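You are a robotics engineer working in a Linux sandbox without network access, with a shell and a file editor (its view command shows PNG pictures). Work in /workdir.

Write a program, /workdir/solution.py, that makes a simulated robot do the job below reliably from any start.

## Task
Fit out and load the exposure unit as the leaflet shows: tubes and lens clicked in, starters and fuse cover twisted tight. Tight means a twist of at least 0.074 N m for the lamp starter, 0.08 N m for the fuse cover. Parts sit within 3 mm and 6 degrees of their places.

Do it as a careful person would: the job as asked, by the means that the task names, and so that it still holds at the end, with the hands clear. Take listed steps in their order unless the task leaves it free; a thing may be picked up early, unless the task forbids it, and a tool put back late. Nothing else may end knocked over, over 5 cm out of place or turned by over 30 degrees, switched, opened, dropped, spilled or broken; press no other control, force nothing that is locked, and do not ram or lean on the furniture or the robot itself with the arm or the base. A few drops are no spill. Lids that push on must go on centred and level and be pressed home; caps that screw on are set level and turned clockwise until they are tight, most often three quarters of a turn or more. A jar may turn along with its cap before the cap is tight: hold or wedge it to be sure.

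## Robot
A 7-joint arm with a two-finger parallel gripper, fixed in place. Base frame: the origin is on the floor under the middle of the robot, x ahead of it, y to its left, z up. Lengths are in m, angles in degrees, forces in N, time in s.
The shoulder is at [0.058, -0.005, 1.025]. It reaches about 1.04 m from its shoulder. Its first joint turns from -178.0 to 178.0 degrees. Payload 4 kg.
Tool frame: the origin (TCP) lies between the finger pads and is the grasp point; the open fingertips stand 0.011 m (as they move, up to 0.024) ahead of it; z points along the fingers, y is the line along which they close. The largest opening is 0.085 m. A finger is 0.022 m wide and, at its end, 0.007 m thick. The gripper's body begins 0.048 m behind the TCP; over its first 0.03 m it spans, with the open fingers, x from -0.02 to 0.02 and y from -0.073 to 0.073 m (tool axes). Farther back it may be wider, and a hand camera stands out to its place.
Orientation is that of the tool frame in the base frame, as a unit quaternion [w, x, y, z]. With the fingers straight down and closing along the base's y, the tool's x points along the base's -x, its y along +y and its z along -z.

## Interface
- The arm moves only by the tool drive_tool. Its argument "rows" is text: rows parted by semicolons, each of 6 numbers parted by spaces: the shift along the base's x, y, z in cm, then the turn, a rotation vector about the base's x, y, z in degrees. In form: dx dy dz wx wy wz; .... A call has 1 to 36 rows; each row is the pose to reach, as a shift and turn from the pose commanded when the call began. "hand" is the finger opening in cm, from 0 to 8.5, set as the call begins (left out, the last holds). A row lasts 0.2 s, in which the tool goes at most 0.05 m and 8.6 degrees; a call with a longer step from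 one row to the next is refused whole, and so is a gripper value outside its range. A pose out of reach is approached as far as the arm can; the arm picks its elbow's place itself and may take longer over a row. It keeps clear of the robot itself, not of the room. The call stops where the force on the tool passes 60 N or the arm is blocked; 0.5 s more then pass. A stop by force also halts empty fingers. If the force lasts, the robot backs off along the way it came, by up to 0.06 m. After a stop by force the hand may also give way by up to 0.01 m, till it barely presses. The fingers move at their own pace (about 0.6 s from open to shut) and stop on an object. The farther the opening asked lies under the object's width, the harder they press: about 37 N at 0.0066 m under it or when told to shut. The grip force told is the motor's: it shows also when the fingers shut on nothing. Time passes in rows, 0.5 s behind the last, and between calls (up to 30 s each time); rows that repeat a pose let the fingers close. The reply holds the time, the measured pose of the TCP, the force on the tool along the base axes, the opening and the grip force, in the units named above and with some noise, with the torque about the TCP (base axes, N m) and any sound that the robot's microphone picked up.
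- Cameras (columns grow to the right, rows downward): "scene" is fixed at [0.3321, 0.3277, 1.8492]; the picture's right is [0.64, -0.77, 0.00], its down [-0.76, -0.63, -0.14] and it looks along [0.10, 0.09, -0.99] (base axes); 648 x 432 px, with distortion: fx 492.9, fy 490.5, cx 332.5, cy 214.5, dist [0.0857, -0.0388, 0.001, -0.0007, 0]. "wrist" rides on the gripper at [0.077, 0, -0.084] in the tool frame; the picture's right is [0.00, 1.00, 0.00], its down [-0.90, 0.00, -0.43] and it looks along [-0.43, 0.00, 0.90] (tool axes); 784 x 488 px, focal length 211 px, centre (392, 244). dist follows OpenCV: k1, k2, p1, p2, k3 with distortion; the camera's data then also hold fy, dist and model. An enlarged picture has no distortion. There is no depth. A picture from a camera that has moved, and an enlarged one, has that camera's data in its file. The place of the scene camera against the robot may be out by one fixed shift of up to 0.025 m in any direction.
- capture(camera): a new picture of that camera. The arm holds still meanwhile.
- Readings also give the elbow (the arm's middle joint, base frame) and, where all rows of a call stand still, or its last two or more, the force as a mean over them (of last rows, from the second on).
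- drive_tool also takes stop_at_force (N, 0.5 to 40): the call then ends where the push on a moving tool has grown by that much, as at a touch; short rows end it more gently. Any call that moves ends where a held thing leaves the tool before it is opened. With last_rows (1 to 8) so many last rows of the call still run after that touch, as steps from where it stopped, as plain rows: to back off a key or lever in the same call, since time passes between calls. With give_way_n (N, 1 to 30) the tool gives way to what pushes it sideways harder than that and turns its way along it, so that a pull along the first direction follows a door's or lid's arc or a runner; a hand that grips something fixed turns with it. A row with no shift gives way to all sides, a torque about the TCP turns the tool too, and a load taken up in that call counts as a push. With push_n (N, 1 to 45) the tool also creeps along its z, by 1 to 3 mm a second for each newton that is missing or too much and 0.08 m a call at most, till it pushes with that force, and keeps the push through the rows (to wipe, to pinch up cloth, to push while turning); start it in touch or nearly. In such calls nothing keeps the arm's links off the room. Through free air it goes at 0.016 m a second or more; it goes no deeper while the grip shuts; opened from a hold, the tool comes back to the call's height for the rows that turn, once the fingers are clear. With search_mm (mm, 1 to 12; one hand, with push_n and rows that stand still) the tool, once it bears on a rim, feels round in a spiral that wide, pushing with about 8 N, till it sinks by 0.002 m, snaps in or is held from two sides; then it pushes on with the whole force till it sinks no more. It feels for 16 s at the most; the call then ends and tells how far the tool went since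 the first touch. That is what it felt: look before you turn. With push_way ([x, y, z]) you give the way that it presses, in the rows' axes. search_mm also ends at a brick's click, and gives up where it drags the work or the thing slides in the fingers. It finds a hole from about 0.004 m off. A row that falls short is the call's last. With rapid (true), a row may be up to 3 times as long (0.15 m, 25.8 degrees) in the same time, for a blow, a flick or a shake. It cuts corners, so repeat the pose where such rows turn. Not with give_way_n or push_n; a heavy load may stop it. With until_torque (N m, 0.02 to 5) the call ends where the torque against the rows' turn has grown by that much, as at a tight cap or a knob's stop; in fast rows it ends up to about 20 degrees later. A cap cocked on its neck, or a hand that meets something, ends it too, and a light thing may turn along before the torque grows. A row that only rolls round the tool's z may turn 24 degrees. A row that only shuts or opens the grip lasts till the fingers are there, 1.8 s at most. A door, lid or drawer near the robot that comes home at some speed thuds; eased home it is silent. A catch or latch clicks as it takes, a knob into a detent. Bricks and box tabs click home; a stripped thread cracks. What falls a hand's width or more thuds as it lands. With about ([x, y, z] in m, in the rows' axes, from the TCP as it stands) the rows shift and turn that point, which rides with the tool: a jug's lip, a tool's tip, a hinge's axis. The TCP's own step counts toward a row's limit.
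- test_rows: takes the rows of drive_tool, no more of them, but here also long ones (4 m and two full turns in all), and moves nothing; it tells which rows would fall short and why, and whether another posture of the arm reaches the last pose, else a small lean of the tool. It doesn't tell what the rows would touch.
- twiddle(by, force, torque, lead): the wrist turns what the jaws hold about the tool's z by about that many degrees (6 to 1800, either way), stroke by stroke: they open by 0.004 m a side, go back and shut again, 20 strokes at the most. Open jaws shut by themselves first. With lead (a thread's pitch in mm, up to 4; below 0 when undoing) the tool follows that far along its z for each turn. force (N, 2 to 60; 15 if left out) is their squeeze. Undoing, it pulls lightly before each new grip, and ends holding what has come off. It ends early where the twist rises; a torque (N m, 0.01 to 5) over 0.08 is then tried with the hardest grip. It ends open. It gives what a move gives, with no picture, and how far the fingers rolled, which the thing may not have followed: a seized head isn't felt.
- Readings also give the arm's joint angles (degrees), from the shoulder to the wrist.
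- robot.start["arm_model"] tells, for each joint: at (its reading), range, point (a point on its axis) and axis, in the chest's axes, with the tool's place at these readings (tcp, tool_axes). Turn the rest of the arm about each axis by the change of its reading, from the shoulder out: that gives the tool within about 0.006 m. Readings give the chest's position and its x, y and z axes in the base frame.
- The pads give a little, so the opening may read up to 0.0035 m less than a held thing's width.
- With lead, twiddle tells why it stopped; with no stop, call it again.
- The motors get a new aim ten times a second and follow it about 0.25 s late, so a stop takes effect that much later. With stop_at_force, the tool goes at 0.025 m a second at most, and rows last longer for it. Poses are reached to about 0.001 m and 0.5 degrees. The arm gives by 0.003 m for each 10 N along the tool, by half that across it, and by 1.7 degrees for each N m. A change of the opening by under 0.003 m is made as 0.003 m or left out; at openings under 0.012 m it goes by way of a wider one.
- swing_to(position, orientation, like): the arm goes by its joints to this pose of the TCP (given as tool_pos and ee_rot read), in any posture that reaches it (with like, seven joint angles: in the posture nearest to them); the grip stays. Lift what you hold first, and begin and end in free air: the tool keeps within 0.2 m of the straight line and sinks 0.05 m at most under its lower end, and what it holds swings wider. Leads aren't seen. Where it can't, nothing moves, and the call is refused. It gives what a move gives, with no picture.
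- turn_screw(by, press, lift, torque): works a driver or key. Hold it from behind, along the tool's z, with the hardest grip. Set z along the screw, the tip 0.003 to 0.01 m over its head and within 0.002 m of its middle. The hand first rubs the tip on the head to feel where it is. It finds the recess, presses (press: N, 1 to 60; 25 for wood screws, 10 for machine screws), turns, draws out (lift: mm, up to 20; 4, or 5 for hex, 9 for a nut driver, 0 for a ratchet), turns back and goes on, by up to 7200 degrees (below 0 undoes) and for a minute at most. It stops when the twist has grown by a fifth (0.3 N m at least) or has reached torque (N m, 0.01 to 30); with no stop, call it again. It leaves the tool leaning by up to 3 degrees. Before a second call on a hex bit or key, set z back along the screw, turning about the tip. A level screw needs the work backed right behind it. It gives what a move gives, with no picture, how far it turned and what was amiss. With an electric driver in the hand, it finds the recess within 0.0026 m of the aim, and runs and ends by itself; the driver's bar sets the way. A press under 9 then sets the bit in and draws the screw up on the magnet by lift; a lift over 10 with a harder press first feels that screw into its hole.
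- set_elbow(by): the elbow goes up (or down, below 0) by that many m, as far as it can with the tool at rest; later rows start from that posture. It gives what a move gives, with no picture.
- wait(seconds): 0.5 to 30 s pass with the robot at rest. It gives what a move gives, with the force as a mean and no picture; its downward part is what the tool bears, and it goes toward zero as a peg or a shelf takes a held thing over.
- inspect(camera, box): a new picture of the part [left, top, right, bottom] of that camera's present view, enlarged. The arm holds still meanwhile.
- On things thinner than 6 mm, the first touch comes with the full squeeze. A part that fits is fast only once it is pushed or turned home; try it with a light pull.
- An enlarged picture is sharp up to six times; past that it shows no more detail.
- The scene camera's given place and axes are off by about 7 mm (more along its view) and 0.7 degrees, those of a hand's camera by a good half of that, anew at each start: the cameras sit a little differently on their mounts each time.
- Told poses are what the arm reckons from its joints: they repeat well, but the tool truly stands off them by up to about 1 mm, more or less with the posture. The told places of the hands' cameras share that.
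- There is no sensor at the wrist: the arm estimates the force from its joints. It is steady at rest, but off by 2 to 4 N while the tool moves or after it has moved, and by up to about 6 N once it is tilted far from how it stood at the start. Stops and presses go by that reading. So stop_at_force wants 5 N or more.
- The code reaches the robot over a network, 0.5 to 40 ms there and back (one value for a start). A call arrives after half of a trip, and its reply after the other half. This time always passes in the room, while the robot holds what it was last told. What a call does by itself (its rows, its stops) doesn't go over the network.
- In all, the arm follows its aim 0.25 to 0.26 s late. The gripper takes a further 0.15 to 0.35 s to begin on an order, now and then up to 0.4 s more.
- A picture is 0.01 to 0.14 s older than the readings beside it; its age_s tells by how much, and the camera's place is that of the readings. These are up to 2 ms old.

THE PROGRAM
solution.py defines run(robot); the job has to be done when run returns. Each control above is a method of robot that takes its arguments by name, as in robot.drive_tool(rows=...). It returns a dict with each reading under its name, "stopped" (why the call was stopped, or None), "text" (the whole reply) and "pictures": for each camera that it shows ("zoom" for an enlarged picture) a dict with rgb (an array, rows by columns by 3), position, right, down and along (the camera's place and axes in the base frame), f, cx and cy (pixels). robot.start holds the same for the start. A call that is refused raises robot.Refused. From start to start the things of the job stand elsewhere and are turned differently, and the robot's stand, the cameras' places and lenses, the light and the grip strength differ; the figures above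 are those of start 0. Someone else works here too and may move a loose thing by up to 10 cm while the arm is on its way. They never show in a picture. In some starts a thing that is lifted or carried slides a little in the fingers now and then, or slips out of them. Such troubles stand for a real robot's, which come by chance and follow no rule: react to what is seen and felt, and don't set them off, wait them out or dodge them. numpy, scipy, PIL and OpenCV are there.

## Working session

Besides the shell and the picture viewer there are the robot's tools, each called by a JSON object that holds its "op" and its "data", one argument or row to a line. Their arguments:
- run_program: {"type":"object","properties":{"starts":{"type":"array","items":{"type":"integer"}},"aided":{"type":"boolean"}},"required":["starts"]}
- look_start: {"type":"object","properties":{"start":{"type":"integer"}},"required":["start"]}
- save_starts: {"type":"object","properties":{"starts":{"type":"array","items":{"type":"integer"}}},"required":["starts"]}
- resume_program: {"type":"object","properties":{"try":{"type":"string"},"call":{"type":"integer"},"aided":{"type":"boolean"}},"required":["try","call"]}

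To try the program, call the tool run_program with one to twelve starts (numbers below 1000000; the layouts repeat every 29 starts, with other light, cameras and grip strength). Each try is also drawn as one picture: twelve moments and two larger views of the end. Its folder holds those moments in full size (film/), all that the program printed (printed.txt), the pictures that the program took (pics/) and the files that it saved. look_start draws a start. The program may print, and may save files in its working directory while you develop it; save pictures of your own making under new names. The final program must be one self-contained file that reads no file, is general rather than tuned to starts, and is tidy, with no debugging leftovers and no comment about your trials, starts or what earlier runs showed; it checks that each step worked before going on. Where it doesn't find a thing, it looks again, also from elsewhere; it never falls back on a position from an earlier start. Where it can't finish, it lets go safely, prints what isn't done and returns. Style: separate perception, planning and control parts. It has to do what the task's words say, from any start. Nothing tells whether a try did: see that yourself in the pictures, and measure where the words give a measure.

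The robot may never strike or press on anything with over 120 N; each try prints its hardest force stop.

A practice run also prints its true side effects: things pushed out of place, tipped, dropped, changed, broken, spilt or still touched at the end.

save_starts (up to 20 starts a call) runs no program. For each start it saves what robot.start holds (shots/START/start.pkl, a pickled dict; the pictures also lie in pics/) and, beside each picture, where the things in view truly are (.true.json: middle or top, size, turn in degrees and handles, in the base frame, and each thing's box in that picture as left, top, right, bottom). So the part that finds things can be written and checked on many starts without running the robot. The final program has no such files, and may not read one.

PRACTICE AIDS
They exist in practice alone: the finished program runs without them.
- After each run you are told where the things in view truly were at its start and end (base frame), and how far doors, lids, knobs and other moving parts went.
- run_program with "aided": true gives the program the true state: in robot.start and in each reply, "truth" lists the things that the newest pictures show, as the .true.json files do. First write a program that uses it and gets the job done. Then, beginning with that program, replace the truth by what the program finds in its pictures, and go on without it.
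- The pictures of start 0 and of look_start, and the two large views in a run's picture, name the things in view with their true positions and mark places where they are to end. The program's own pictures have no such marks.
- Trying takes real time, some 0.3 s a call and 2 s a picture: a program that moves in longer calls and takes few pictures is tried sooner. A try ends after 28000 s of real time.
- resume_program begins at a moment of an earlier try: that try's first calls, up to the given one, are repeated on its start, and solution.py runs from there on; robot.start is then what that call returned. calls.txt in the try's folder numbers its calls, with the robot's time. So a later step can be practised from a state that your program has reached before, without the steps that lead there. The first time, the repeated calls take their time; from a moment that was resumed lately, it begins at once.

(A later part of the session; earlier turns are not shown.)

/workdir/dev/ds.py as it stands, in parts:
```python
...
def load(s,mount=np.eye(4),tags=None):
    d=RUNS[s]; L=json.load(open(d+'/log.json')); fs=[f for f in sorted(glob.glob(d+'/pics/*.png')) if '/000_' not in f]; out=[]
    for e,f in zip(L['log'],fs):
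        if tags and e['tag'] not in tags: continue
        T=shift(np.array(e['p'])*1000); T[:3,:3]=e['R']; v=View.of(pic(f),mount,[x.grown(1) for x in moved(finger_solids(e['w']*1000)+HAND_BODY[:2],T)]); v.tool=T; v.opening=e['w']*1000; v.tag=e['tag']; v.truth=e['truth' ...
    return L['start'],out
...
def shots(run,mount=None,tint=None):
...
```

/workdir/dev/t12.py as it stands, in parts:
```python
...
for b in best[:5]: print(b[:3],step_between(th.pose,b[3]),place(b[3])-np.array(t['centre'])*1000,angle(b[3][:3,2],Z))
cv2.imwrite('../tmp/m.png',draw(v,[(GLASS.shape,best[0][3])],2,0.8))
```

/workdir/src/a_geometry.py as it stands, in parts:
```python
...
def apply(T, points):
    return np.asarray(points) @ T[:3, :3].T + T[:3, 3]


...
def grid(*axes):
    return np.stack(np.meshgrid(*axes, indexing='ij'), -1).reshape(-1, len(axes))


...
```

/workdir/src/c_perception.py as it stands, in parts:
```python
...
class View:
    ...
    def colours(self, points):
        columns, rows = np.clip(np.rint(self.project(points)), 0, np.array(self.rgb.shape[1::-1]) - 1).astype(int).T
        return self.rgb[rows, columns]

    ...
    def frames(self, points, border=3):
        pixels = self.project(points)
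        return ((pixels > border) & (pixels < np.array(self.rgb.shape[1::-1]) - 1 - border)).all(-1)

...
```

```bash
cd /workdir; for s in 5 11 12; do echo == $s; N=1 W=190 dev/L "018_start$s" 0 9999 | sed -n '/SEAT pilot lens/,$p' | grep -v 'stand-off\|examined\|turned\|SEAT' | cut -c1-170 | head -48; done
```

```text
== 5
#448 * move pilot lens cost 1.6 tilt 0->0 goal [185. -75. 58.] seat grip [0. 0. 17.8] q7 -77->72
#455 * in hand [0.16 -0.16 0.12 0.09 -3.29 0.03] 0.96 <lens [184.9 -75.8 106.4] ax [-0.05 0.02 1.] s1.00 err [0.4 -0. -1.4] true tilt 0 yaw -45>
#455 * unit [0.02 -0.13 0.08] 0.80
#455 * seat [0.28 -0.02 0.]
#457 * in hand [-0.21 -0.18 -0.14 0.34 3.1 0.05] 1.00 <lens [185.3 -76. 81.5] ax [0.05 -0.03 1.] s1.00 err [0.9 -0. -1.3] true tilt 3 yaw -45>
#457 * seat [0.38 -0.36 -0.]
#459 * felt 0.73 [0.03 -0.06 0.74 0.33 -0.4 -0.03]
#467 * confirm <lens [185.4 -75.2 58.2] ax [0. -0. 1.] s0.98 err [0.3 0. -0.6] true tilt 0 yaw -46> 0.18
#473 * move fuse cover cost 0.3 tilt 0->0 goal [136. -50. 78.] seat grip [0. 0. 22.9] q7 99->97
#480 * in hand [-0.06 -0.14 -0.04 0.36 -0.04 -0.07] 0.81 <cover [135.7 -50.9 140.5] ax [-0. -0. 1.] s1.00 err [0.9 -0.1 -1.3] true tilt 0 yaw -45>
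#480 * unit [0.26 -0.33 -0.01] 0.79
#480 * seat [0.25 -0.34 0.]
#482 * in hand [-0.2 -0.37 -0.13 0.06 0.03 0.19] 0.86 <cover [136. -50.9 115.1] ax [0. -0. 1.] s1.00 err [1. 0.5 -0.7] true tilt 0 yaw -45>
#482 * seat [0.32 -0.35 0.01]
#485 * felt 4.11 [-0.16 -0.22 4.1 -0.04 -0.07 -0.]
#509 * confirm <cover [135.6 -49.9 78.] ax [-0. 0. 1.] s0.84 err [-0.2 0.7 -0.8] true tilt 0 yaw -46> 0.16
#515 * move glass top cost 1.4 tilt 0->0 goal [-0. 0. 56.] seat grip [-0. -90. 24.] q7 62->84
#522 * in hand [-0.32 -0.79 2.3 0.85 0.28 0.15] 0.68 <top [0. -1.4 100.2] ax 0.9/-0.0 s1.00 err [-0.4 -0.4 -1.7] true tilt 1 yaw 0>
#522 * unit [3.17 1.52 0.16] 1.00
#522 * seat [3.22 1.41 0.]
#524 * in hand [-0.22 0.03 -0.12 0.62 -0.28 0.04] 0.81 <top [-0.5 -0.5 77.6] ax 0.4/-0.1 s1.00 err [0.2 -0.4 -0.3] true tilt 1 yaw 0>
#524 * seat [2.96 1.31 0.]
#527 * felt 2.04 [-1.53 0.28 1.91 0.2 -0.24 -0.01]
#530 * confirm <top [-0.8 -4.1 56.6] ax 0.2/-0.1 s0.87 err [0.6 -0.5 -0.3] true tilt 0 yaw 0> 1.62
#542 * move glass top cost 3.2 tilt 0->0 goal [-0. 0. 56.] seat grip [-0. -90. 24.] q7 -95->-95
#549 * in hand [0.26 0.07 1.49 -1.28 0.77 0.2] 0.82 <top [0.8 0.4 100.9] ax 1.5/-0.1 s1.00 err [0. 0.6 0.] true tilt 1 yaw 0>
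#549 * unit [-3.35 -1.43 -0.29] 0.89
#549 * seat [-3.35 -1.41 -0.]
#553 * in hand [-0.25 -0.01 0.45 -0.62 -0.41 -0.06] 0.86 <top [1.2 0.7 77.] ax 0.5/0.1 s1.00 err [0.5 0.3 0.1] true tilt 0 yaw 0>
#553 * seat [-3.14 -1.52 0.]
#555 * felt 0.93 [0.89 0.03 0.88 0.31 -0.09 0.15]
#558 * confirm <top [1.3 0.4 56.6] ax 0.1/0.1 s0.84 err [0.6 -0.1 -0.3] true tilt 0 yaw 0> 0.52
#564 * move coated screen cost 2.3 tilt 7->7 goal [-0. -0. 64.] seat grip [2.7 71. 28.2] q7 -72->1
#571 * in hand [-0.03 -0.38 0.23 -0.3 0.12 0.2] 0.82 <screen [0. 0.2 116.7] ax 0.3/-0.0 s1.00 err [0.1 0.5 -1.1] true tilt 0 yaw 90>
#571 * unit [-0.3 0.24 0.06] 0.93
#571 * seat [-0.3 0.24 -0.]
#574 * in hand [-0.27 -0.13 0.15 -0.17 0.09 -0.02] 0.83 <screen [1. 0.7 92.5] ax 0.2/-0.1 s1.00 err [-0. 0.2 -0.4] true tilt 0 yaw 90>
#574 * seat [-0.52 0.28 -0.]
#576 * felt 0.61 [1.26 -0.35 0.52 0.31 0.23 0.53]
#579 * confirm <screen [1. 0.5 64.5] ax 0.1/0.4 s0.80 err [-0.1 -0. -0.4] true tilt 0 yaw 90> 0.42
#585 * move pressure pad cost 0.0 tilt 7->7 goal [0. 0. 90.] seat grip [2.7 0. 29.8] q7 61->-5
#592 * in hand [0.53 -0.25 -1.18 -0.08 -0.61 0.07] 0.81 <pad [-0.2 1.1 154.4] ax 0.4/0.4 s1.00 err [0.1 0.7 0.5] true tilt 0 yaw -180>
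#592 * unit [-0.28 -0.25 -0.01] 0.94
#592 * seat [-0.29 -0.24 0.01]
#595 * in hand [0.46 -0.02 0.84 -0.15 1.63 0.07] 0.81 <pad [0.4 1.4 127.5] ax 1.7/0.3 s1.00 err [-0. 1.3 -0.4] true tilt 1 yaw -180>
#595 * seat [-0.14 -0.24 0.01]
#597 * felt 1.90 [0.94 0.8 1.88 0.39 -0.32 0.32]
#600 * confirm <pad [0. 0.9 90.4] ax 0.5/0.3 s0.63 err [-0.3 0.8 -1.5] true tilt 0 yaw -180> 0.36
== 11
#410 * move pilot lens cost 1.5 tilt 0->0 goal [185. -75. 58.] seat grip [0. 0. 17.8] q7 6->39
#417 * in hand [0.21 -0.48 0.16 -0.02 -4.32 -0.01] 0.92 <lens [184.6 -75.1 105.9] ax [-0.02 0.08 1.] s1.00 err [0.2 -0.9 0.] true tilt 0 yaw -109>
#417 * unit [-0.29 -0.35 0.02] 0.78
#417 * seat [-0.21 -0.32 0.]
#419 * in hand [-0.13 0.73 -0.09 -0.09 2.56 0.03] 0.98 <lens [185.6 -74.3 81.4] ax [0.01 -0.04 1.] s1.00 err [1.2 -0.4 0.5] true tilt 5 yaw -109>
#419 * seat [0.22 -0.67 -0.]
#423 * felt 2.38 [0.33 -0.04 2.37 -0. -0.06 0.05]
#431 * confirm <lens [185.5 -75.3 58.3] ax [0. -0. 1.] s1.00 err [1.2 -1.4 -0.6] true tilt 0 yaw -108> 0.25
#437 * move fuse cover cost 1.2 tilt 2->0 goal [283. -170. 14.] stage grip [-18.9 0. -0.] q7 -21->64
#444 * in hand [-0.12 -0.83 -0.1 -2.13 -3.74 0.46] 0.91 <cover [282.3 -170.6 52.4] ax [0.42 -0.91 0.07] s1.00 err [0.7 -1.7 -0.3] true tilt 86 yaw 26>
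#444 * seat [0. 0. 0.]
#446 * in hand [-0.04 0.35 -0.03 -1.96 -0.19 -0.14] 0.94 <cover [282.7 -169.3 27.9] ax [0.43 -0.9 0.] s1.00 err [0.4 -1.1 0.1] true tilt 90 yaw 26>
#446 * seat [0. 0. 0.]
#448 * in hand [-0.21 0.26 -0.16 -0.53 0.01 -0.31] 0.88 <cover [283. -169. 52.7] ax [0.43 -0.9 0.] s1.00 err [0.6 -0.8 -0.1] true tilt 90 yaw 26>
#448 * seat [0. 0. 0.]
#450 * in hand [0.11 0.17 0.09 -0.55 0. -0.03] 0.92 <cover [283.3 -169.4 28.] ax [0.43 -0.9 0.] s1.00 err [1. -1.2 0.2] true tilt 90 yaw 26>
#450 * seat [0. 0. 0.]
#461 * move fuse cover cost 5.3 tilt 56->30 goal [136. -50. 78.] seat grip [13.3 0. 15.2] q7 -24->-104
#468 * in hand [-1.84 0.15 -1.73 0.18 0.6 -0.6] 0.59 <cover [134.3 -51.8 140.9] ax [-0.01 -0.01 1.] s1.00 err [0.2 -1. -3.] true tilt 4 yaw 143>
#468 * unit [0.38 0.54 -0.01] 0.69
#468 * seat [0.34 0.52 -0.]
#470 * in hand [-0.3 -0.05 -0.22 2.73 -0.35 -5.96] 0.77 <cover [136.5 -51. 115.3] ax [-0.01 0. 1.] s1.00 err [-0.5 -1. -2.6] true tilt 4 yaw 143>
#470 * seat [0.09 0.39 0.]
#472 * in hand [0.15 -0.14 0.11 -0.08 -0.01 -0.65] 0.73 <cover [136.5 -50.2 140.1] ax [-0.01 0. 1.] s1.00 err [0.2 -0.9 -2.8] true tilt 4 yaw 143>
#472 * unit [-0. 0.22 0.01] 0.72
#472 * seat [0.26 0.36 -0.]
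#474 * in hand [-0.01 -0.03 -0.01 0.61 0.04 0.22] 0.78 <cover [136.2 -50.6 114.9] ax [0. -0.02 1.] s1.00 err [-0.2 -1.2 -3.] true tilt 4 yaw 143>
#474 * seat [0.21 -0.1 -0.]
#477 * felt 8.09 [0.04 -0.73 8.09 0.19 -0.11 -0.05]
#479 * searched 2.19
#518 * confirm <cover [136.1 -49.7 77.9] ax [0. -0. 1.] s0.75 err [0.4 0.5 -1.] true tilt 0 yaw 139> 0.15
#526 * move glass top cost 1.4 tilt 0->0 goal [0. 0. 56.] seat grip [-90. 0. 24.] q7 67->-4
#533 * in hand [-0.31 -0.49 1.06 0.58 -0.34 0.14] 0.76 <top [-1. 1.2 101.9] ax 0.5/0.2 s1.00 err [0.6 -0.4 3.9] true tilt 3 yaw -90>
#533 * unit [-4.01 -5.99 0.28] 0.98
#533 * seat [-4.01 -5.99 0.]
#535 * in hand [0.18 0.3 -0.24 0.6 0.16 -0.17] 0.68 <top [-0.1 -0.7 77.9] ax 0.4/0.0 s1.00 err [0.8 -1.7 4.9] true tilt 2 yaw -90>
#535 * seat [-4.45 -5.08 0.]
#538 * felt 5.64 [0.41 0.23 5.63 -0.07 -0.38 -0.2]
#538 * SETBACK the glass top does not go in
#552 * survey 
#552 <top [-1. 0.9 59.6] ax 1.6/-0.2 s0.90 err [0.6 -0.8 -1.4] true tilt 2 yaw -90>
#552 <screen [335.1 35.3 13.] ax 0.0/-0.2 s0.94 err [0.8 -0.8 -1.] true tilt 0 yaw -0>
#552 <pad [421.6 -136.8 37.] ax 0.0/-0.3 s0.90 err [0.5 -1. -0.8] true tilt 0 yaw -0>
#552 <weight [-368.9 -127.1 8.] ax [0. -0. 1.] s0.97 err [0.5 -0.4 -0.9] true tilt 0 yaw 115>
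#552 <weight [-275.1 -148. 8.] ax [0. -0. 1.] s0.97 err [1. 0. -0.9] true tilt 0 yaw -0>
#558 * move glass top cost 1.4 tilt 2->0 goal [0. 0. 57.] seat grip [-0. -90. 24.] q7 -85->-84
#565 * in hand [-0.04 0.13 0.81 -0.83 0.62 -0.06] 0.79 <top [-0.1 -0.9 100.7] ax 1.2/-0.0 s1.00 err [0.8 -0.5 -0.3] true tilt 1 yaw -90>
#565 * unit [4.19 5.5 -0.23] 0.86
== 12
#331 * move pilot lens cost 1.6 tilt 0->0 goal [185. -75. 58.] seat grip [0. 0. 17.8] q7 -15->-30
#338 * in hand [0.27 0.15 0.2 -0.09 -0.4 0.03] 0.95 <lens [184.6 -75.2 105.9] ax [0.01 0.01 1.] s1.00 err [-0.4 0.1 -0.9] true tilt 0 yaw -17>
#338 * unit [-0.23 -0.18 -0.] 0.84
#338 * seat [-0.24 -0.16 0.]
#340 * in hand [-0.19 0.23 -0.14 0.24 0.99 -0.05] 0.98 <lens [183.6 -75.4 80.5] ax [-0.01 -0. 1.] s1.00 err [-1.1 -0.3 -0.3] true tilt 0 yaw -17>
#340 * seat [-0.43 0.3 0.]
#343 * felt 1.68 [0.19 -0.12 1.68 0.38 -0.23 -0.09]
#351 * confirm <lens [184.8 -75.6 58.2] ax [-0. -0. 1.] s1.00 err [-1.4 -0.4 -0.6] true tilt 0 yaw -17> 0.25
#357 * move fuse cover cost 0.3 tilt 0->0 goal [136. -50. 78.] seat grip [0. 0. 22.9] q7 92->54
#365 * in hand [-0.2 -0.08 -0.15 0.01 -0.18 0.01] 0.84 <cover [135. -50.3 140.] ax [-0. 0. 1.] s1.00 err [-0.3 -0.5 -0.9] true tilt 0 yaw -105>
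#365 * unit [-0.3 0.45 0.02] 0.83
#365 * seat [-0.28 0.42 -0.01]
#367 * in hand [0. -0.23 0. 0.15 -0.01 0.3] 0.87 <cover [134.8 -50.6 114.4] ax [-0. -0. 1.] s1.00 err [0.2 -0.6 -0.5] true tilt 0 yaw -105>
#367 * seat [-0.54 0.49 -0.]
#370 * felt 9.08 [0.47 0.64 9.06 -0.09 -0.06 -0.]
#372 * searched 3.86
#396 * confirm <cover [136.1 -49.2 78.1] ax [-0. 0. 1.] s0.66 err [-0.6 0.1 -0.7] true tilt 0 yaw -106> 0.33
#402 * move glass top cost 1.4 tilt 0->0 goal [0. 0. 56.] seat grip [-90. 0. 24.] q7 -18->3
#409 * in hand [-0.06 -0.15 2.95 1.87 -0.05 0.09] 0.79 <top [-0. 0. 99.5] ax 1.7/-0.1 s1.00 err [-0.3 -1. -1.3] true tilt 2 yaw -0>
#409 * unit [-0.74 0.22 -0.06] 0.90
#409 * seat [-0.74 0.22 -0.]
#411 * in hand [-0.12 0.12 0.21 0.48 0.13 -0.03] 0.85 <top [-0.4 -0.3 76.7] ax 0.7/-0.1 s1.00 err [-0.4 -0.6 -0.1] true tilt 1 yaw 0>
#411 * seat [-0.6 -0.2 0.]
#413 * felt 0.46 [-0.2 -0.15 0.46 -0.11 -0.05 -0.09]
#416 * confirm <top [-0.2 0.4 56.6] ax 0.0/-0.1 s0.92 err [-0.9 -0.6 -0.2] true tilt 0 yaw 0> 0.19
#422 * move coated screen cost 4.7 tilt 30->30 goal [0. 0. 64.] seat grip [10. 71. 29.1] q7 -49->-115
#429 * in hand [0.17 -0. 0.26 -0.05 -0.18 -0.02] 0.90 <screen [-0.6 -0.1 116.5] ax 0.4/0.1 s1.00 err [-0.5 -0.3 -1.3] true tilt 0 yaw -90>
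#429 * unit [1.28 -1.02 -0.11] 0.89
#429 * seat [1.3 -1.03 -0.]
#431 * in hand [-0.17 -0.23 -0.24 -0.04 0.07 0.15] 0.84 <screen [-1.1 0.6 92.1] ax 0.2/0.2 s1.00 err [-0.5 -0.2 -0.7] true tilt 0 yaw -90>
#431 * seat [0.88 -0.78 0.]
#434 * felt 0.30 [0.16 -0.41 0.3 -0.22 0.1 0.08]
#437 * confirm <screen [0.2 -0.5 64.2] ax 0.2/0.3 s0.83 err [0.1 -0.6 -0.6] true tilt 0 yaw -90> 0.24
#443 * move pressure pad cost 0.4 tilt 23->23 goal [-0. 0. 90.] seat grip [5.6 5.6 30.8] q7 9->-59
#450 * in hand [0.23 -0.17 0.16 0.23 0.08 -0.3] 0.95 <pad [-0.4 -0.2 152.7] ax 0.2/0.5 s1.00 err [-0.5 -0.2 -1.1] true tilt 0 yaw 0>
#450 * unit [-0.71 0.83 0.23] 0.74
#450 * seat [-0.71 0.83 -0.]
#452 * in hand [-0.13 -0.08 -0.09 0.03 0.04 0.09] 0.88 <pad [-0.1 -0.4 128.] ax 0.2/0.2 s1.00 err [-0.3 -0.1 -0.8] true tilt 0 yaw -0>
#452 * seat [-0.8 0.82 -0.]
#454 * felt 1.09 [0.47 0.06 1.09 0.08 -0.09 0.26]
#457 * confirm <pad [-0.2 0.3 90.5] ax 0.3/0.2 s0.92 err [-0.4 -0.8 -1.3] true tilt 0 yaw -0> 0.19
#464 * move ring weight cost 0.7 tilt 0->0 goal [-0. 0. 89.] seat grip [0. 0. 16.7] q7 41->-33
#471 * in hand [-0.21 -0.19 -0.16 -0.11 0.1 -0.01] 0.95 <weight [0.3 -0.1 175.1] ax [0. -0. 1.] s1.00 err [0.1 0.3 0.3] true tilt 0 yaw -94>
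#471 * unit [0.26 -0.12 -0.04] 0.89
#471 * seat [0.82 -0.04 -0.]
#473 * in hand [-0.05 0.53 -0.03 0. -0.06 -0.55] 0.97 <weight [-0.4 0.3 149.3] ax [0. -0. 1.] s1.00 err [0. 0.1 0.4] true tilt 0 yaw -94>
#473 * seat [0.46 0.08 -0.]
#476 * felt 2.35 [-0.41 -0.13 2.35 -0.01 -0.3 -0.]
```

```bash
cd /workdir; W=200 dev/L '018_start0' 388 436 | cut -c1-190; W=200 dev/L '018_start11' 423 431
```

```text
#388 t649 [186.5 -76.5 90.] F [-1.3 1.4 1.7] T [-0.31, -0.27, -0.08] w20.3 g37 [22 56 -21 59 13 61 36]
#389 t651 [186.6 -76.9 78.4] F [-2.2 1. 5.6] T [-0.45, -0.18, -0.08] w20.3 g36 [22 56 -20 60 14 60 36]
* felt 1.24 [0.16 -0.21 1.24 -0.02 -0.17 -0.06]
#390 t652 [186.7 -76.8 78.4] F [-3.6 -0.2 10.1] T [-0.45, -0.11, -0.07] w20.3 g37 [22 56 -20 60 14 60 36]
#391 t652 [186.8 -76.7 78.4] F [-4.6 -0.9 12.7] T [-0.46, -0.08, -0.06] w20.3 g37 [22 56 -20 60 14 60 36]
#392 t653 [186.7 -76.8 78.3] F [-4. -0.7 15.] T [-0.43, -0.1, -0.07] w20.3 g37 [22 56 -20 60 14 59 36]
#393 t654 [186.7 -77. 78.3] F [-3.8 -0.6 18.2] T [-0.4, -0.1, -0.08] w20.3 g37 [22 56 -20 61 14 59 36]
#394 t655 [186.7 -77. 78.1] F [-3.2 -0.1 20.] T [-0.38, -0.11, -0.09] w20.3 g36 [22 56 -20 61 14 58 36]
#395 t656 [186.5 -76.7 76.9] F [-4.1 -0.3 22.5] T [-0.42, -0.11, -0.05] w20.3 g37 [22 56 -20 61 14 58 36]
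#396 t657 [186.5 -76.6 75.5] F [-3.3 0.2 23.] T [-0.42, -0.09, -0.06] w20.7 g36 [22 56 -20 62 14 58 35]
#397 t658 [186.5 -76.5 74.6] F [-4.2 -0.2 29.2] T [-0.45, 0.12, -0.08] w20.7 g37 [22 56 -20 61 14 58 36]
#398 t659 [186.3 -76.2 74.7] F [-1.2 1.4 0.4] T [-0.26, -0.24, -0.14] w20.7 g36 [22 56 -20 61 14 58 36] stopped in row 2: the force on the tool passed its limit at 60 N (the readings are fro
#399 t660 [186.3 -76.1 74.6] F [-3.5 -0.5 5.6] T [-0.31, -0.15, -0.12] w20.7 g37 [22 56 -21 61 14 58 36]
#400 t661 [186.3 -76.2 74.6] F [-4.6 0.4 8.2] T [-0.45, -0.34, -0.16] w20.7 g37 [22 56 -20 61 14 58 36]
#401 t662 [186.3 -76.3 74.7] F [-5.4 -0.4 10.6] T [-0.39, -0.51, -0.03] w20.7 g38 [22 56 -21 62 14 58 36]
#402 t663 [186.4 -76.2 75.] F [-3.9 -0.1 7.2] T [-0.33, -0.1, 0.05] w20.7 g36 [22 56 -21 62 14 57 36]
#403 t664 [186.6 -76.4 75.3] F [-2.6 1.9 1.8] T [-0.48, -0.28, -0.07] w20.7 g37 [22 56 -21 61 14 58 36] stopped in row 2: the force on the tool passed its limit at 60 N (the readings are fro
#404 t666 [186.5 -76. 74.8] F [-3.7 -0.1 3.9] T [-0.36, -0.29, -0.19] w20.7 g37 [22 56 -21 61 13 58 36] stopped in row 5: the force on the tool passed its limit at 60 N (the readings are fro
#405 t666 [186.5 -76.3 74.8] F [-1.5 0.8 -0.3] T [-0.19, -0.25, -0.21] w20.7 g37 [21 56 -21 61 13 58 36]
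#406 t668 [186.6 -76.2 75.8] F [-1.6 1.1 -0.6] T [-0.25, -0.27, -0.23] w30.0 g0 [21 56 -21 61 13 58 36]
#407 t670 [189.9 -81.7 120.2] F [-0.3 1.1 0.4] T [-0.23, -0.18, 0.04] w30.0 g0 [21 53 -22 60 13 63 37]
#408 pic 113
* confirm <lens [186.1 -74.9 58.3] ax [0. -0.01 1.] s1.00 err [1.1 -0.4 -1.5] true tilt 0 yaw -171> 0.43
#409 t674 [184.2 -193.7 129.8] F [-0.4 1. 1.1] T [-0.37, -0.12, -0.06] w85.0 g0 [46 31 9 104 22 28 -23]
#410 pic 114
#411 t676 [233.2 -133.4 161.] F [-1.4 1.1 -0.7] T [-0.17, -0.19, -0.01] w85.0 g0 [23 59 -8 36 1 96 5]
#412 pic 115
#413 t678 [125.4 -107.3 157.5] F [-1.7 0. 1.3] T [-0.03, -0.26, 0.01] w85.0 g0 [42 57 -2 42 10 90 -10]
#414 pic 116
* examined <lens [186.1 -74.9 58.3] ax [0. -0.01 1.] s0.79 err [1.1 -0.4 -1.5] true tilt 0 yaw -171> <lens [185.7 -74.6 59.9] ax [-0. -0.01 1.] s0.93 err [0.7 -0.2 0.2] true tilt 0 yaw -171>
* move pilot lens cost 1.6 tilt 0->0 goal [185. -75. 58.] seat grip [0. 0. 17.8] q7 -40->-48
#415 t682 [186.3 -74.6 123.4] F [-2.3 1.4 1.3] T [-0.3, -0.31, 0.01] w45.2 g0 [35 57 4 45 -3 77 -48]
#416 pic 117
* stand-off [-0.04 0.25 0.08 -0.13 -0.07 -2.71] 1.00
#417 t683 [184.9 -75.1 115.1] F [-2. 1. 1.1] T [-0.24, -0.29, -0.05] w45.2 g0 [35 57 4 47 -3 76 -50]
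#418 t686 [185.4 -75. 78.] F [-0.4 2.9 0.2] T [-0.53, -0.15, 0.07] w45.2 g0 [35 59 4 49 -4 71 -50]
#419 t688 [185.4 -75.1 77.8] F [-0.4 2.6 0.4] T [-0.47, -0.16, 0.06] w20.7 g37 [35 59 4 49 -4 71 -50]
#420 t689 [185.4 -74.8 77.8] F [-0.6 2.4 3.2] T [-0.48, -0.13, 0.06] w20.7 g37 [35 59 4 49 -4 71 -50]
#421 t690 [185.4 -74.6 77.8] F [-2.1 1.6 5.7] T [-0.52, -0.13, 0.05] w20.7 g36 [35 59 4 49 -4 71 -50]
#422 t691 [185.3 -74.6 77.7] F [-1.9 1.7 9.1] T [-0.51, -0.11, 0.06] w20.7 g37 [35 59 4 50 -4 71 -50]
#423 t692 [185.2 -74.5 77.7] F [-2.8 1.2 11.9] T [-0.53, -0.09, 0.05] w20.7 g36 [35 59 4 50 -4 71 -50]
#424 t693 [185.1 -74.6 77.6] F [-3. 0.9 15.2] T [-0.52, -0.09, 0.05] w20.7 g37 [35 59 4 50 -4 70 -50]
#425 t694 [185.2 -74.6 77.6] F [-2.6 1.1 16.7] T [-0.51, -0.05, 0.07] w20.7 g37 [35 59 4 50 -4 70 -50]
#426 t694 [185.1 -74.6 77.3] F [-2.5 1.3 20.1] T [-0.49, -0.12, 0.04] w20.7 g37 [35 59 4 51 -4 69 -50]
#427 t695 [185.1 -74.5 76.9] F [-1.5 2. 21.6] T [-0.48, -0.12, 0.0] w20.7 g37 [35 58 4 51 -4 69 -50]
#428 t696 [185.1 -74.6 75.1] F [-2.3 1.5 23.7] T [-0.48, -0.08, 0.03] w20.7 g37 [35 59 4 52 -4 68 -50]
#429 t697 [185.3 -74.8 74.3] F [-0.7 1.3 24.5] T [-0.44, -0.08, 0.02] w20.7 g37 [35 58 4 52 -3 68 -50]
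#430 t698 [185.3 -74.4 73.5] F [-2. 1.5 27.] T [-0.46, -0.05, 0.02] w20.7 g37 [35 59 4 52 -4 68 -50]
#431 t699 [184.8 -75. 73.7] F [-0.8 1.9 -0.2] T [-0.41, -0.06, 0.06] w20.7 g37 [35 59 4 51 -3 69 -50] heard: snap stopped in row 2: the force on the tool passed its limit at 60 N (the readin
#432 t700 [184.9 -74.9 73.6] F [-1.1 1.9 -0.2] T [-0.42, -0.02, 0.07] w20.7 g37 [35 59 4 51 -3 69 -50]
#433 t701 [185.2 -74.8 73.6] F [-0.2 2.2 -0.8] T [-0.38, -0.07, 0.06] w30.0 g0 [35 59 4 51 -3 69 -50]
#434 t703 [185.1 -75.1 118.8] F [-1.7 0.7 -0.3] T [-0.22, -0.36, 0.08] w30.0 g0 [35 57 4 48 -3 75 -50]
#435 pic 118
* confirm <lens [185. -74.7 58.3] ax [-0.01 -0. 1.] s1.00 err [-0. -0.3 -0.4] true tilt 0 yaw -175> 0.15
* SEAT fuse cover 10
#436 t708 [-159.7 -310.5 128.3] F [-0.3 0.2 1.2] T [-0.2, -0.19, -0.03] w85.0 g0 [71 25 -10 112 27 31 -28]
#423 t701 [185.7 -75.2 78.3] F [0. 0.8 2.] T [-0.18, -0.08, -0.03] w20.4 g45 [16 44 -5 83 3 52 38] stopped in row 2: FORCE; the commanded pose now lies on the row's line, as far along as the tool got
* felt 2.38 [0.33 -0.04 2.37 -0. -0.06 0.05]
#424 t702 [185.9 -75. 78.1] F [-0.9 0.5 6.1] T [-0.22, -0.06, -0.02] w20.4 g45 [16 44 -5 83 3 51 38]
#425 t703 [185.8 -75. 77.8] F [-1.1 -0.2 9.] T [-0.26, -0.1, -0.03] w20.4 g45 [17 44 -5 83 3 51 38]
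#426 t704 [185.9 -75.1 77.6] F [-0.5 -0.1 12.3] T [-0.19, -0.02, -0.03] w20.4 g45 [16 44 -5 84 3 51 38]
#427 t704 [185.6 -75.3 76.9] F [-3. 0.2 17.9] T [-0.32, 0.08, -0.04] w20.4 g45 [16 44 -5 84 3 51 38] heard: snap
#428 t705 [185.7 -75.2 76.9] F [0.7 1.2 3.1] T [-0.32, -0.02, -0.04] w20.4 g45 [16 44 -5 83 3 51 38]
#429 t706 [185.6 -75.3 76.8] F [-0.1 0.7 2.4] T [-0.18, -0.18, -0.05] w30.4 g0 [16 44 -5 84 3 51 38]
#430 t708 [185.6 -76.2 122.] F [-1.6 2.3 -0.1] T [-0.43, -0.27, -0.08] w30.4 g0 [16 40 -5 81 2 57 38]
#431 pic 132
* confirm <lens [185.5 -75.3 58.3] ax [0. -0. 1.] s1.00 err [1.2 -1.4 -0.6] true tilt 0 yaw -108> 0.25
* SEAT fuse cover 10
```

```bash
cd /workdir; ls -t dev | head -30; ls runs | tail -30; cat $(ls -t dev/x*.py | head -1); grep -l resume dev/*; cat runs/018_start0/printed.txt; ls runs/018_start0; sed -n 388,392p runs/018_start0/calls.txt | cut -c1-200
```

```text
t12.py
t11.py
t10.py
t9.py
u3.py
u8.py
x2.py
dbg.py
v.py
L
u7.py
r5.sh
u5.py
u6.py
u4.py
ds.py
fake.py
x1.py
build.py
u2.py
u1.py
p7.py
t8.py
t1.py
t7.py
t6.py
t5.py
t3.py
t4.py
t2.py
011_start2
011_start21
011_start3
011_start4
011_start5
011_start6
011_start7
011_start8
012_start8
013_start58
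013_start59
013_start60
013_start61
013_start62
013_start63
013_start64
013_start65
013_start66
013_start67
013_start68
013_start69
014_start10
015_start10
015_start12
016_start10
017_start10
018_start0
018_start11
018_start12
018_start5
def experiment(robot):
    arm=Arm(robot); c=place(arm.tool); t0=arm.tool; out=[]
    def tr():
        r=robot.inspect(camera='wrist',box=[300,200,484,400])
        l=[t for t in r['truth'] if length(np.array(t['centre'])*1000-c)<45 and t['name'] in('lamp starter','fuse cover')]
        return (l[0]['yaw'],l[0]['centre'][2]) if l else None
    print(tr())
    for k in range(1,21):
        arm.follow(twist(arm.aim,c,5 if k<13 else 15,0))
        print('%.1f T%.3f F%.1f'%(twisted_by(t0,arm.tool,250),arm.torque[2],arm.force[2]),arm.heard,arm.stopped or '',tr() if k%2 else '',end=' | ')
    arm.set_hand(36); print('open',arm.torque,tr())
Stopped: no coated screen was found. Not fitted: coated screen, pressure pad, ring weight, ring weight
fitted 12 calls 1286 pics 478 cpu 85 | #519 the coated screen does not go in; #566 the coated screen has slid in the fingers; #634 the coated screen does not go in; #665 the coated screen has slid in the fingers; #701 the coated screen has slid in the fingers; #723 the coated screen is not where it was seen; #808 no coated screen was found; #889 no coated screen was found; #968 no coated screen was found; #1049 no coated screen was found; #1128 no coated screen was found; #1207 no coated screen was found; #1285 no coated screen was found
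calls.txt
film
film.png
log.txt
pics
printed.txt
shots.pkl
solution.py
388 648.9 s drive_tool
389 650.6 s drive_tool
390 651.5 s drive_tool
391 652.4 s drive_tool
392 653.4 s drive_tool
```

```bash
cd /workdir; cat dev/t9.py; cat dev/ds.py | head -40; python - <<'E'
import json,glob,numpy as np
for s in range(29):
    T={}
    for f in glob.glob(f'shots/{s}/pics/*.true.json'):
        d=json.load(open(f)); d=d['things'] if isinstance(d,dict) and 'things' in d else d
        for t in d: T[t['name']]=t
    if s==0: print(list(T))
    c=T.get('lamp case')
    if not c: continue
    y=c['yaw']; a=np.radians(y); R=np.array([[np.cos(a),np.sin(a)],[-np.sin(a),np.cos(a)]])
    out=[]
    for n in ('glass top','coated screen','pressure pad'):
        if n in T: out.append('%s %s %d'%(n[:5],(R@(np.array(T[n]['centre'][:2])-c['centre'][:2])*1000+[51,0]).round(),(T[n]['yaw']-y+180)%360-180))
    print(s,*out)
E
```

```text
from ds import *
K={k.name:k for k in KINDS}; want=sys.argv[2:]; res={}
for run in sorted(glob.glob('/workdir/runs/'+sys.argv[1])):
  V=shots(os.path.basename(run)); grip=None
  for i,e in enumerate(V.log):
    h=[k for k,x in enumerate(e['things']) if x[3]]
    if not h: grip=None; continue
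    w=World(e['bench']); w.things=[Thing(K[n],T) for n,T,f,_ in e['things']]; th=w.things[h[0]]
    if want and not any(a in th.kind.name for a in want): continue
    if grip is None: grip=e['grip']
    v=V[i]; th.pose=e['tool']@inverse(grip)
    t=min([t for t in e['truth'] if KN.get(t['name']) is th.kind],key=lambda t:length(np.array(t['centre'])*1000-place(th.pose)),default=None)
    if t is None: continue
    p,s=in_hand(th.kind,th.pose,e['tool'],v,w.blockers(th)); R=e['bench'][:3,:3]; c=np.array(t['centre'])*1000
    if s>0.5: grip=inverse(p)@e['tool']
    res.setdefault(th.kind.name,[]).append(np.r_[(place(th.pose)-c)@R,(place(p)-c)@R,s])
    if want: print(run[-10:],e['call'],th.kind.name[-6:],'prior',((place(th.pose)-c)@R).round(1),'err',((place(p)-c)@R).round(1),'tilt %.1f/%s'%(angle(p[:3,2],Z),t['tilt']),'yaw %.1f'%wrapped(heading(p[:3,0])-t['yaw'],90),'s %.2f'%s)
for k,r in res.items(): r=np.array(r); print(k,len(r),'mean',r.mean(0),'sd',r.std(0),'min s',r[:,6].min().round(2))
"""offline dataset access"""
import json,glob,os,sys,time,pickle
import numpy as np, cv2
_src=''.join(open(f).read() for f in sorted(glob.glob('/workdir/src/*.py')))
open('/tmp/sol_%d.py'%os.getuid(),'w').write(_src)
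exec(compile(_src,'/tmp/sol_%d.py'%os.getuid(),'exec'))
np.set_printoptions(precision=2,suppress=True,linewidth=170)
RUNS={int(d.split('start')[1]):d for d in sorted(glob.glob('/workdir/runs/01[01]_start*'))}
def pic(f):
    j=json.load(open(f[:-4]+'.json')); j['rgb']=cv2.imread(f)[...,::-1]; return j
def truth_bench(tr):
    t=[t for t in tr if t['name']=='glass top'][0]; T=shift(np.array(t['centre'])*1000)@spin(Z*t['yaw'])@shift(254.3,-12.4,0); T[2,3]=752; return T
def load(s,mount=np.eye(4),tags=None):
    d=RUNS[s]; L=json.load(open(d+'/log.json')); fs=[f for f in sorted(glob.glob(d+'/pics/*.png')) if '/000_' not in f]; out=[]
    for e,f in zip(L['log'],fs):
        if tags and e['tag'] not in tags: continue
        T=shift(np.array(e['p'])*1000); T[:3,:3]=e['R']; v=View.of(pic(f),mount,[x.grown(1) for x in moved(finger_solids(e['w']*1000)+HAND_BODY[:2],T)]); v.tool=T; v.opening=e['w']*1000; v.tag=e['tag']; v.truth=e['truth']; v.P=e['P'] and np.array(e['P'])*1000; v.name=f.split('runs/')[1]; out.append(v)
    return L['start'],out
def draw(view,items,k=1.0,gamma=0.7,crop=None,blockers=(),label=''):
    im=(255*(view.rgb/255.)**gamma).astype(np.uint8)[...,::-1]; o=np.zeros(2)
    if crop is not None:
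        P,r=crop; c=view.project(P); h=float(r*view.scale(P)); k=k/(2*h); o=c-h; n=int(round(2*h*k))
        im=cv2.warpAffine(im,np.array([[k,0,-o[0]*k],[0,k,-o[1]*k]]),(n,n),flags=cv2.INTER_CUBIC)
    else: im=cv2.warpAffine(im,np.array([[k,0,0],[0,k,0.]]),(int(im.shape[1]*k),int(im.shape[0]*k)),flags=cv2.INTER_CUBIC)
    for n,(shape,pose) in enumerate(items):
        P,_=shape.outline(pose,view.eye); P=P[view.shows(P,blockers)]
        for q in (view.project(P)-o)*k: cv2.circle(im,(int(q[0]*16),int(q[1]*16)),10,[(0,255,255),(255,0,255),(255,255,0),(0,128,255)][n%4],-1,cv2.LINE_AA,4)
    cv2.putText(im,label,(3,14),0,0.5,(0,0,255),1,cv2.LINE_AA)
    return im
def sheet(ims,cols,out='/workdir/tmp/m.png'):
    h=max(i.shape[0] for i in ims); w=max(i.shape[1] for i in ims); S=np.zeros((h*-(-len(ims)//cols),w*cols,3),np.uint8)
    for n,i in enumerate(ims): S[n//cols*h:n//cols*h+i.shape[0],n%cols*w:n%cols*w+i.shape[1]]=i
    cv2.imwrite(out,S)
def cal(s): return pickle.load(open('/workdir/tmp/cal.pkl','rb'))[s]
def fitdims(make,dims,cases,spread=(3,3,3,3,3,3),reaches=(2,1,0.5,0.5),prior=3.):
    """cases: [pose,views,blockers]; fits shared dims and each pose"""
    keys=list(dims); x=np.array([dims[k] for k in keys],float); x0=x.copy(); n=len(keys)
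    class Fixed(Shape):
        def __init__(s,sh): s.__dict__=dict(sh.__dict__)
    for reach in reaches:
['ring weight', 'cartridge fuse', 'glass top', 'coated screen', 'pressure pad', 'lamp tube', 'lamp starter', 'fuse cover', 'pilot lens']
```

```bash
cd /workdir; python - <<'E'
import json,glob,numpy as np
o=[]
for s in range(29):
    T={}
    for f in glob.glob(f'shots/{s}/pics/*.true.json'):
        d=json.load(open(f)); d=d['things'] if isinstance(d,dict) and 'things' in d else d
        for t in d: T[t['name']]=t
    c=T.get('glass top')
    if not c: continue
    y=c['yaw']; a=np.radians(y); R=np.array([[np.cos(a),np.sin(a)],[-np.sin(a),np.cos(a)]])
    out=[]
    for n in ('coated screen','pressure pad'):
        if n in T: out.append('%s %d'%((R@(np.array(T[n]['centre'][:2])-c['centre'][:2])*1000+[-254.3,12.4]).round(),(T[n]['yaw']-y+180)%360-180))
    o.append('%d: '%s+' '.join(out))
print(' | '.join(o))
E
cd dev; cat t10.py; cat v.py; N=1 ./L 018_start5 530 560 | grep -c .; grep -n 'pic ' ../runs/018_start5/log.txt | awk '{print $2}' | tr '\n' ' ' | cut -c600-
```

```text
0: [336.  30.] 0 [ 487. -158.] -156 | 1: [366.  74.] 97 [ 462. -165.] -103 | 2: [371.  70.] 85 [ 462. -138.] 89 | 3: [336.  29.] 0 [ 439. -172.] -158 | 4: [335.  29.] 0 [ 513. -168.] -116 | 5: [335.  29.] 0 [ 444. -154.] -162 | 6: [337.  29.] 0 [ 510. -185.] -177 | 7: [335.  29.] 0 [499. -96.] 89 | 8: [374. 102.] 164 [ 443. -140.] -179 | 9: [336.  29.] 0 [ 459. -162.] -22 | 10: [335.  29.] 0 [ 494. -150.] -74 | 11: [335.  29.] 0 [ 422. -142.] 0 | 12: [379.  86.] -70 [ 481. -116.] 1 | 13: [373.  54.] -93 [ 409. -177.] 179 | 14: [335.  29.] 0 [ 423. -143.] 0 | 15: [376. 109.] 13 [490. -74.] -105 | 16: [336.  30.] 0 [ 516. -138.] -147 | 17: [336.  29.] 0 [ 513. -164.] -25 | 18: [316.  19.]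 -97 [ 490. -169.] 7 | 19: [336.  30.] 0 [ 457. -156.] -49 | 20: [335.  29.] 0 [ 472. -171.] 105 | 21: [336.  29.] 0 [ 441. -168.] 90 | 22: [336.  29.] 0 [ 476. -167.] -52 | 23: [363.  97.] -91 [ 379. -184.] 88 | 24: [335.  29.] 0 [ 497. -173.] 82 | 25: [336.  29.] 0 [ 514. -157.] -23 | 26: [335.  29.] 0 [ 443. -173.] -91 | 27: [335.  29.] 0 [ 441. -154.] -23 | 28: [379.  69.] 164 [ 456. -140.] 8
from ds import *
K={k.name:k for k in KINDS}; ims=[]
for a in sys.argv[1:]:
    run,c=a.split(':'); V=shots(run); i=[e['call'] for e in V.log].index(int(c)); e=V.log[i]; v=V[i]
    w=World(e['bench']); w.things=[Thing(K[n],T) for n,T,f,_ in e['things']]; th=[t for t,x in zip(w.things,e['things']) if x[3]][0]
    p,s=in_hand(th.kind,th.pose,e['tool'],v,w.blockers(th))
    ims.append(draw(v,[(th.kind.shape,th.pose),(th.kind.shape,p)],1,0.8,blockers=w.blockers(th),label=a))
sheet(ims,2)
"""v.py run size cols pic[:kindword] ... : pictures with the believed poses drawn"""
from ds import *
V=shots(sys.argv[1]); size=int(sys.argv[2]); K={k.name:k for k in KINDS}; ims=[]
calls=[e['call'] for e in V.log]
for a in sys.argv[4:]:
    c,*w=a.split(':'); v=V[calls.index(int(c))]; e=v.e
    items=[(K[n].shape,T) for n,T,f,h in e['things'] if w and w[0] in n]+([(UNIT,e['bench'])] if w and w[0]=='unit' else [])
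    ims.append(draw(v,items,size/784,0.8,label=a))
sheet(ims,int(sys.argv[3]))
13
#442 #444 #446 #448 #450 #455 #457 #467 #469 #471 #473 #475 #480 #482 #509 #511 #513 #515 #517 #522 #524 #530 #532 #534 #536 #538 #540 #542 #544 #549 #553 #558 #560 #562 #564 #566 #571 #574 #579 #581 #583 #585 #587 #592 #595 #600 #602 #604 #606 #608 #613 #615 #622 #624 #626 #628 #630 #632 #634 #636 #641 #643 #649 
```

```bash
cd /workdir/dev; export OMP_NUM_THREADS=1; cat > t13.py <<'E'
from ds import *
V=shots('018_start0'); best=None
for i,e in enumerate(V.log):
    if 720<e['call']<810:
        v=V[i]; P=apply(e['bench'],grid([-360,-150],[-90,110],[8]))
        if v.frames(P).all(): best=(v,e)
v,e=best; B=V.log[100]['bench']
xs=np.arange(-400,-100,0.4); ys=np.arange(130,-110,-0.4)
P=apply(B,grid(xs,ys,[7.7])); im=v.colours(P).reshape(len(xs),len(ys),3).transpose(1,0,2).astype(np.uint8)[...,::-1].copy()
for x in range(-400,-100,20): cv2.line(im,(int((x+400)/.4),0),(int((x+400)/.4),8),(0,0,255)); cv2.putText(im,str(x),(int((x+400)/.4)-15,22),0,0.35,(0,0,255))
for y in range(-100,130,20): cv2.line(im,(0,int((130-y)/.4)),(8,int((130-y)/.4)),(0,0,255)); cv2.putText(im,str(y),(10,int((130-y)/.4)+4),0,0.35,(0,0,255))
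cv2.imwrite('../tmp/m.png',im); print(e['call'])
E
python t13.py
```

```text
761
```

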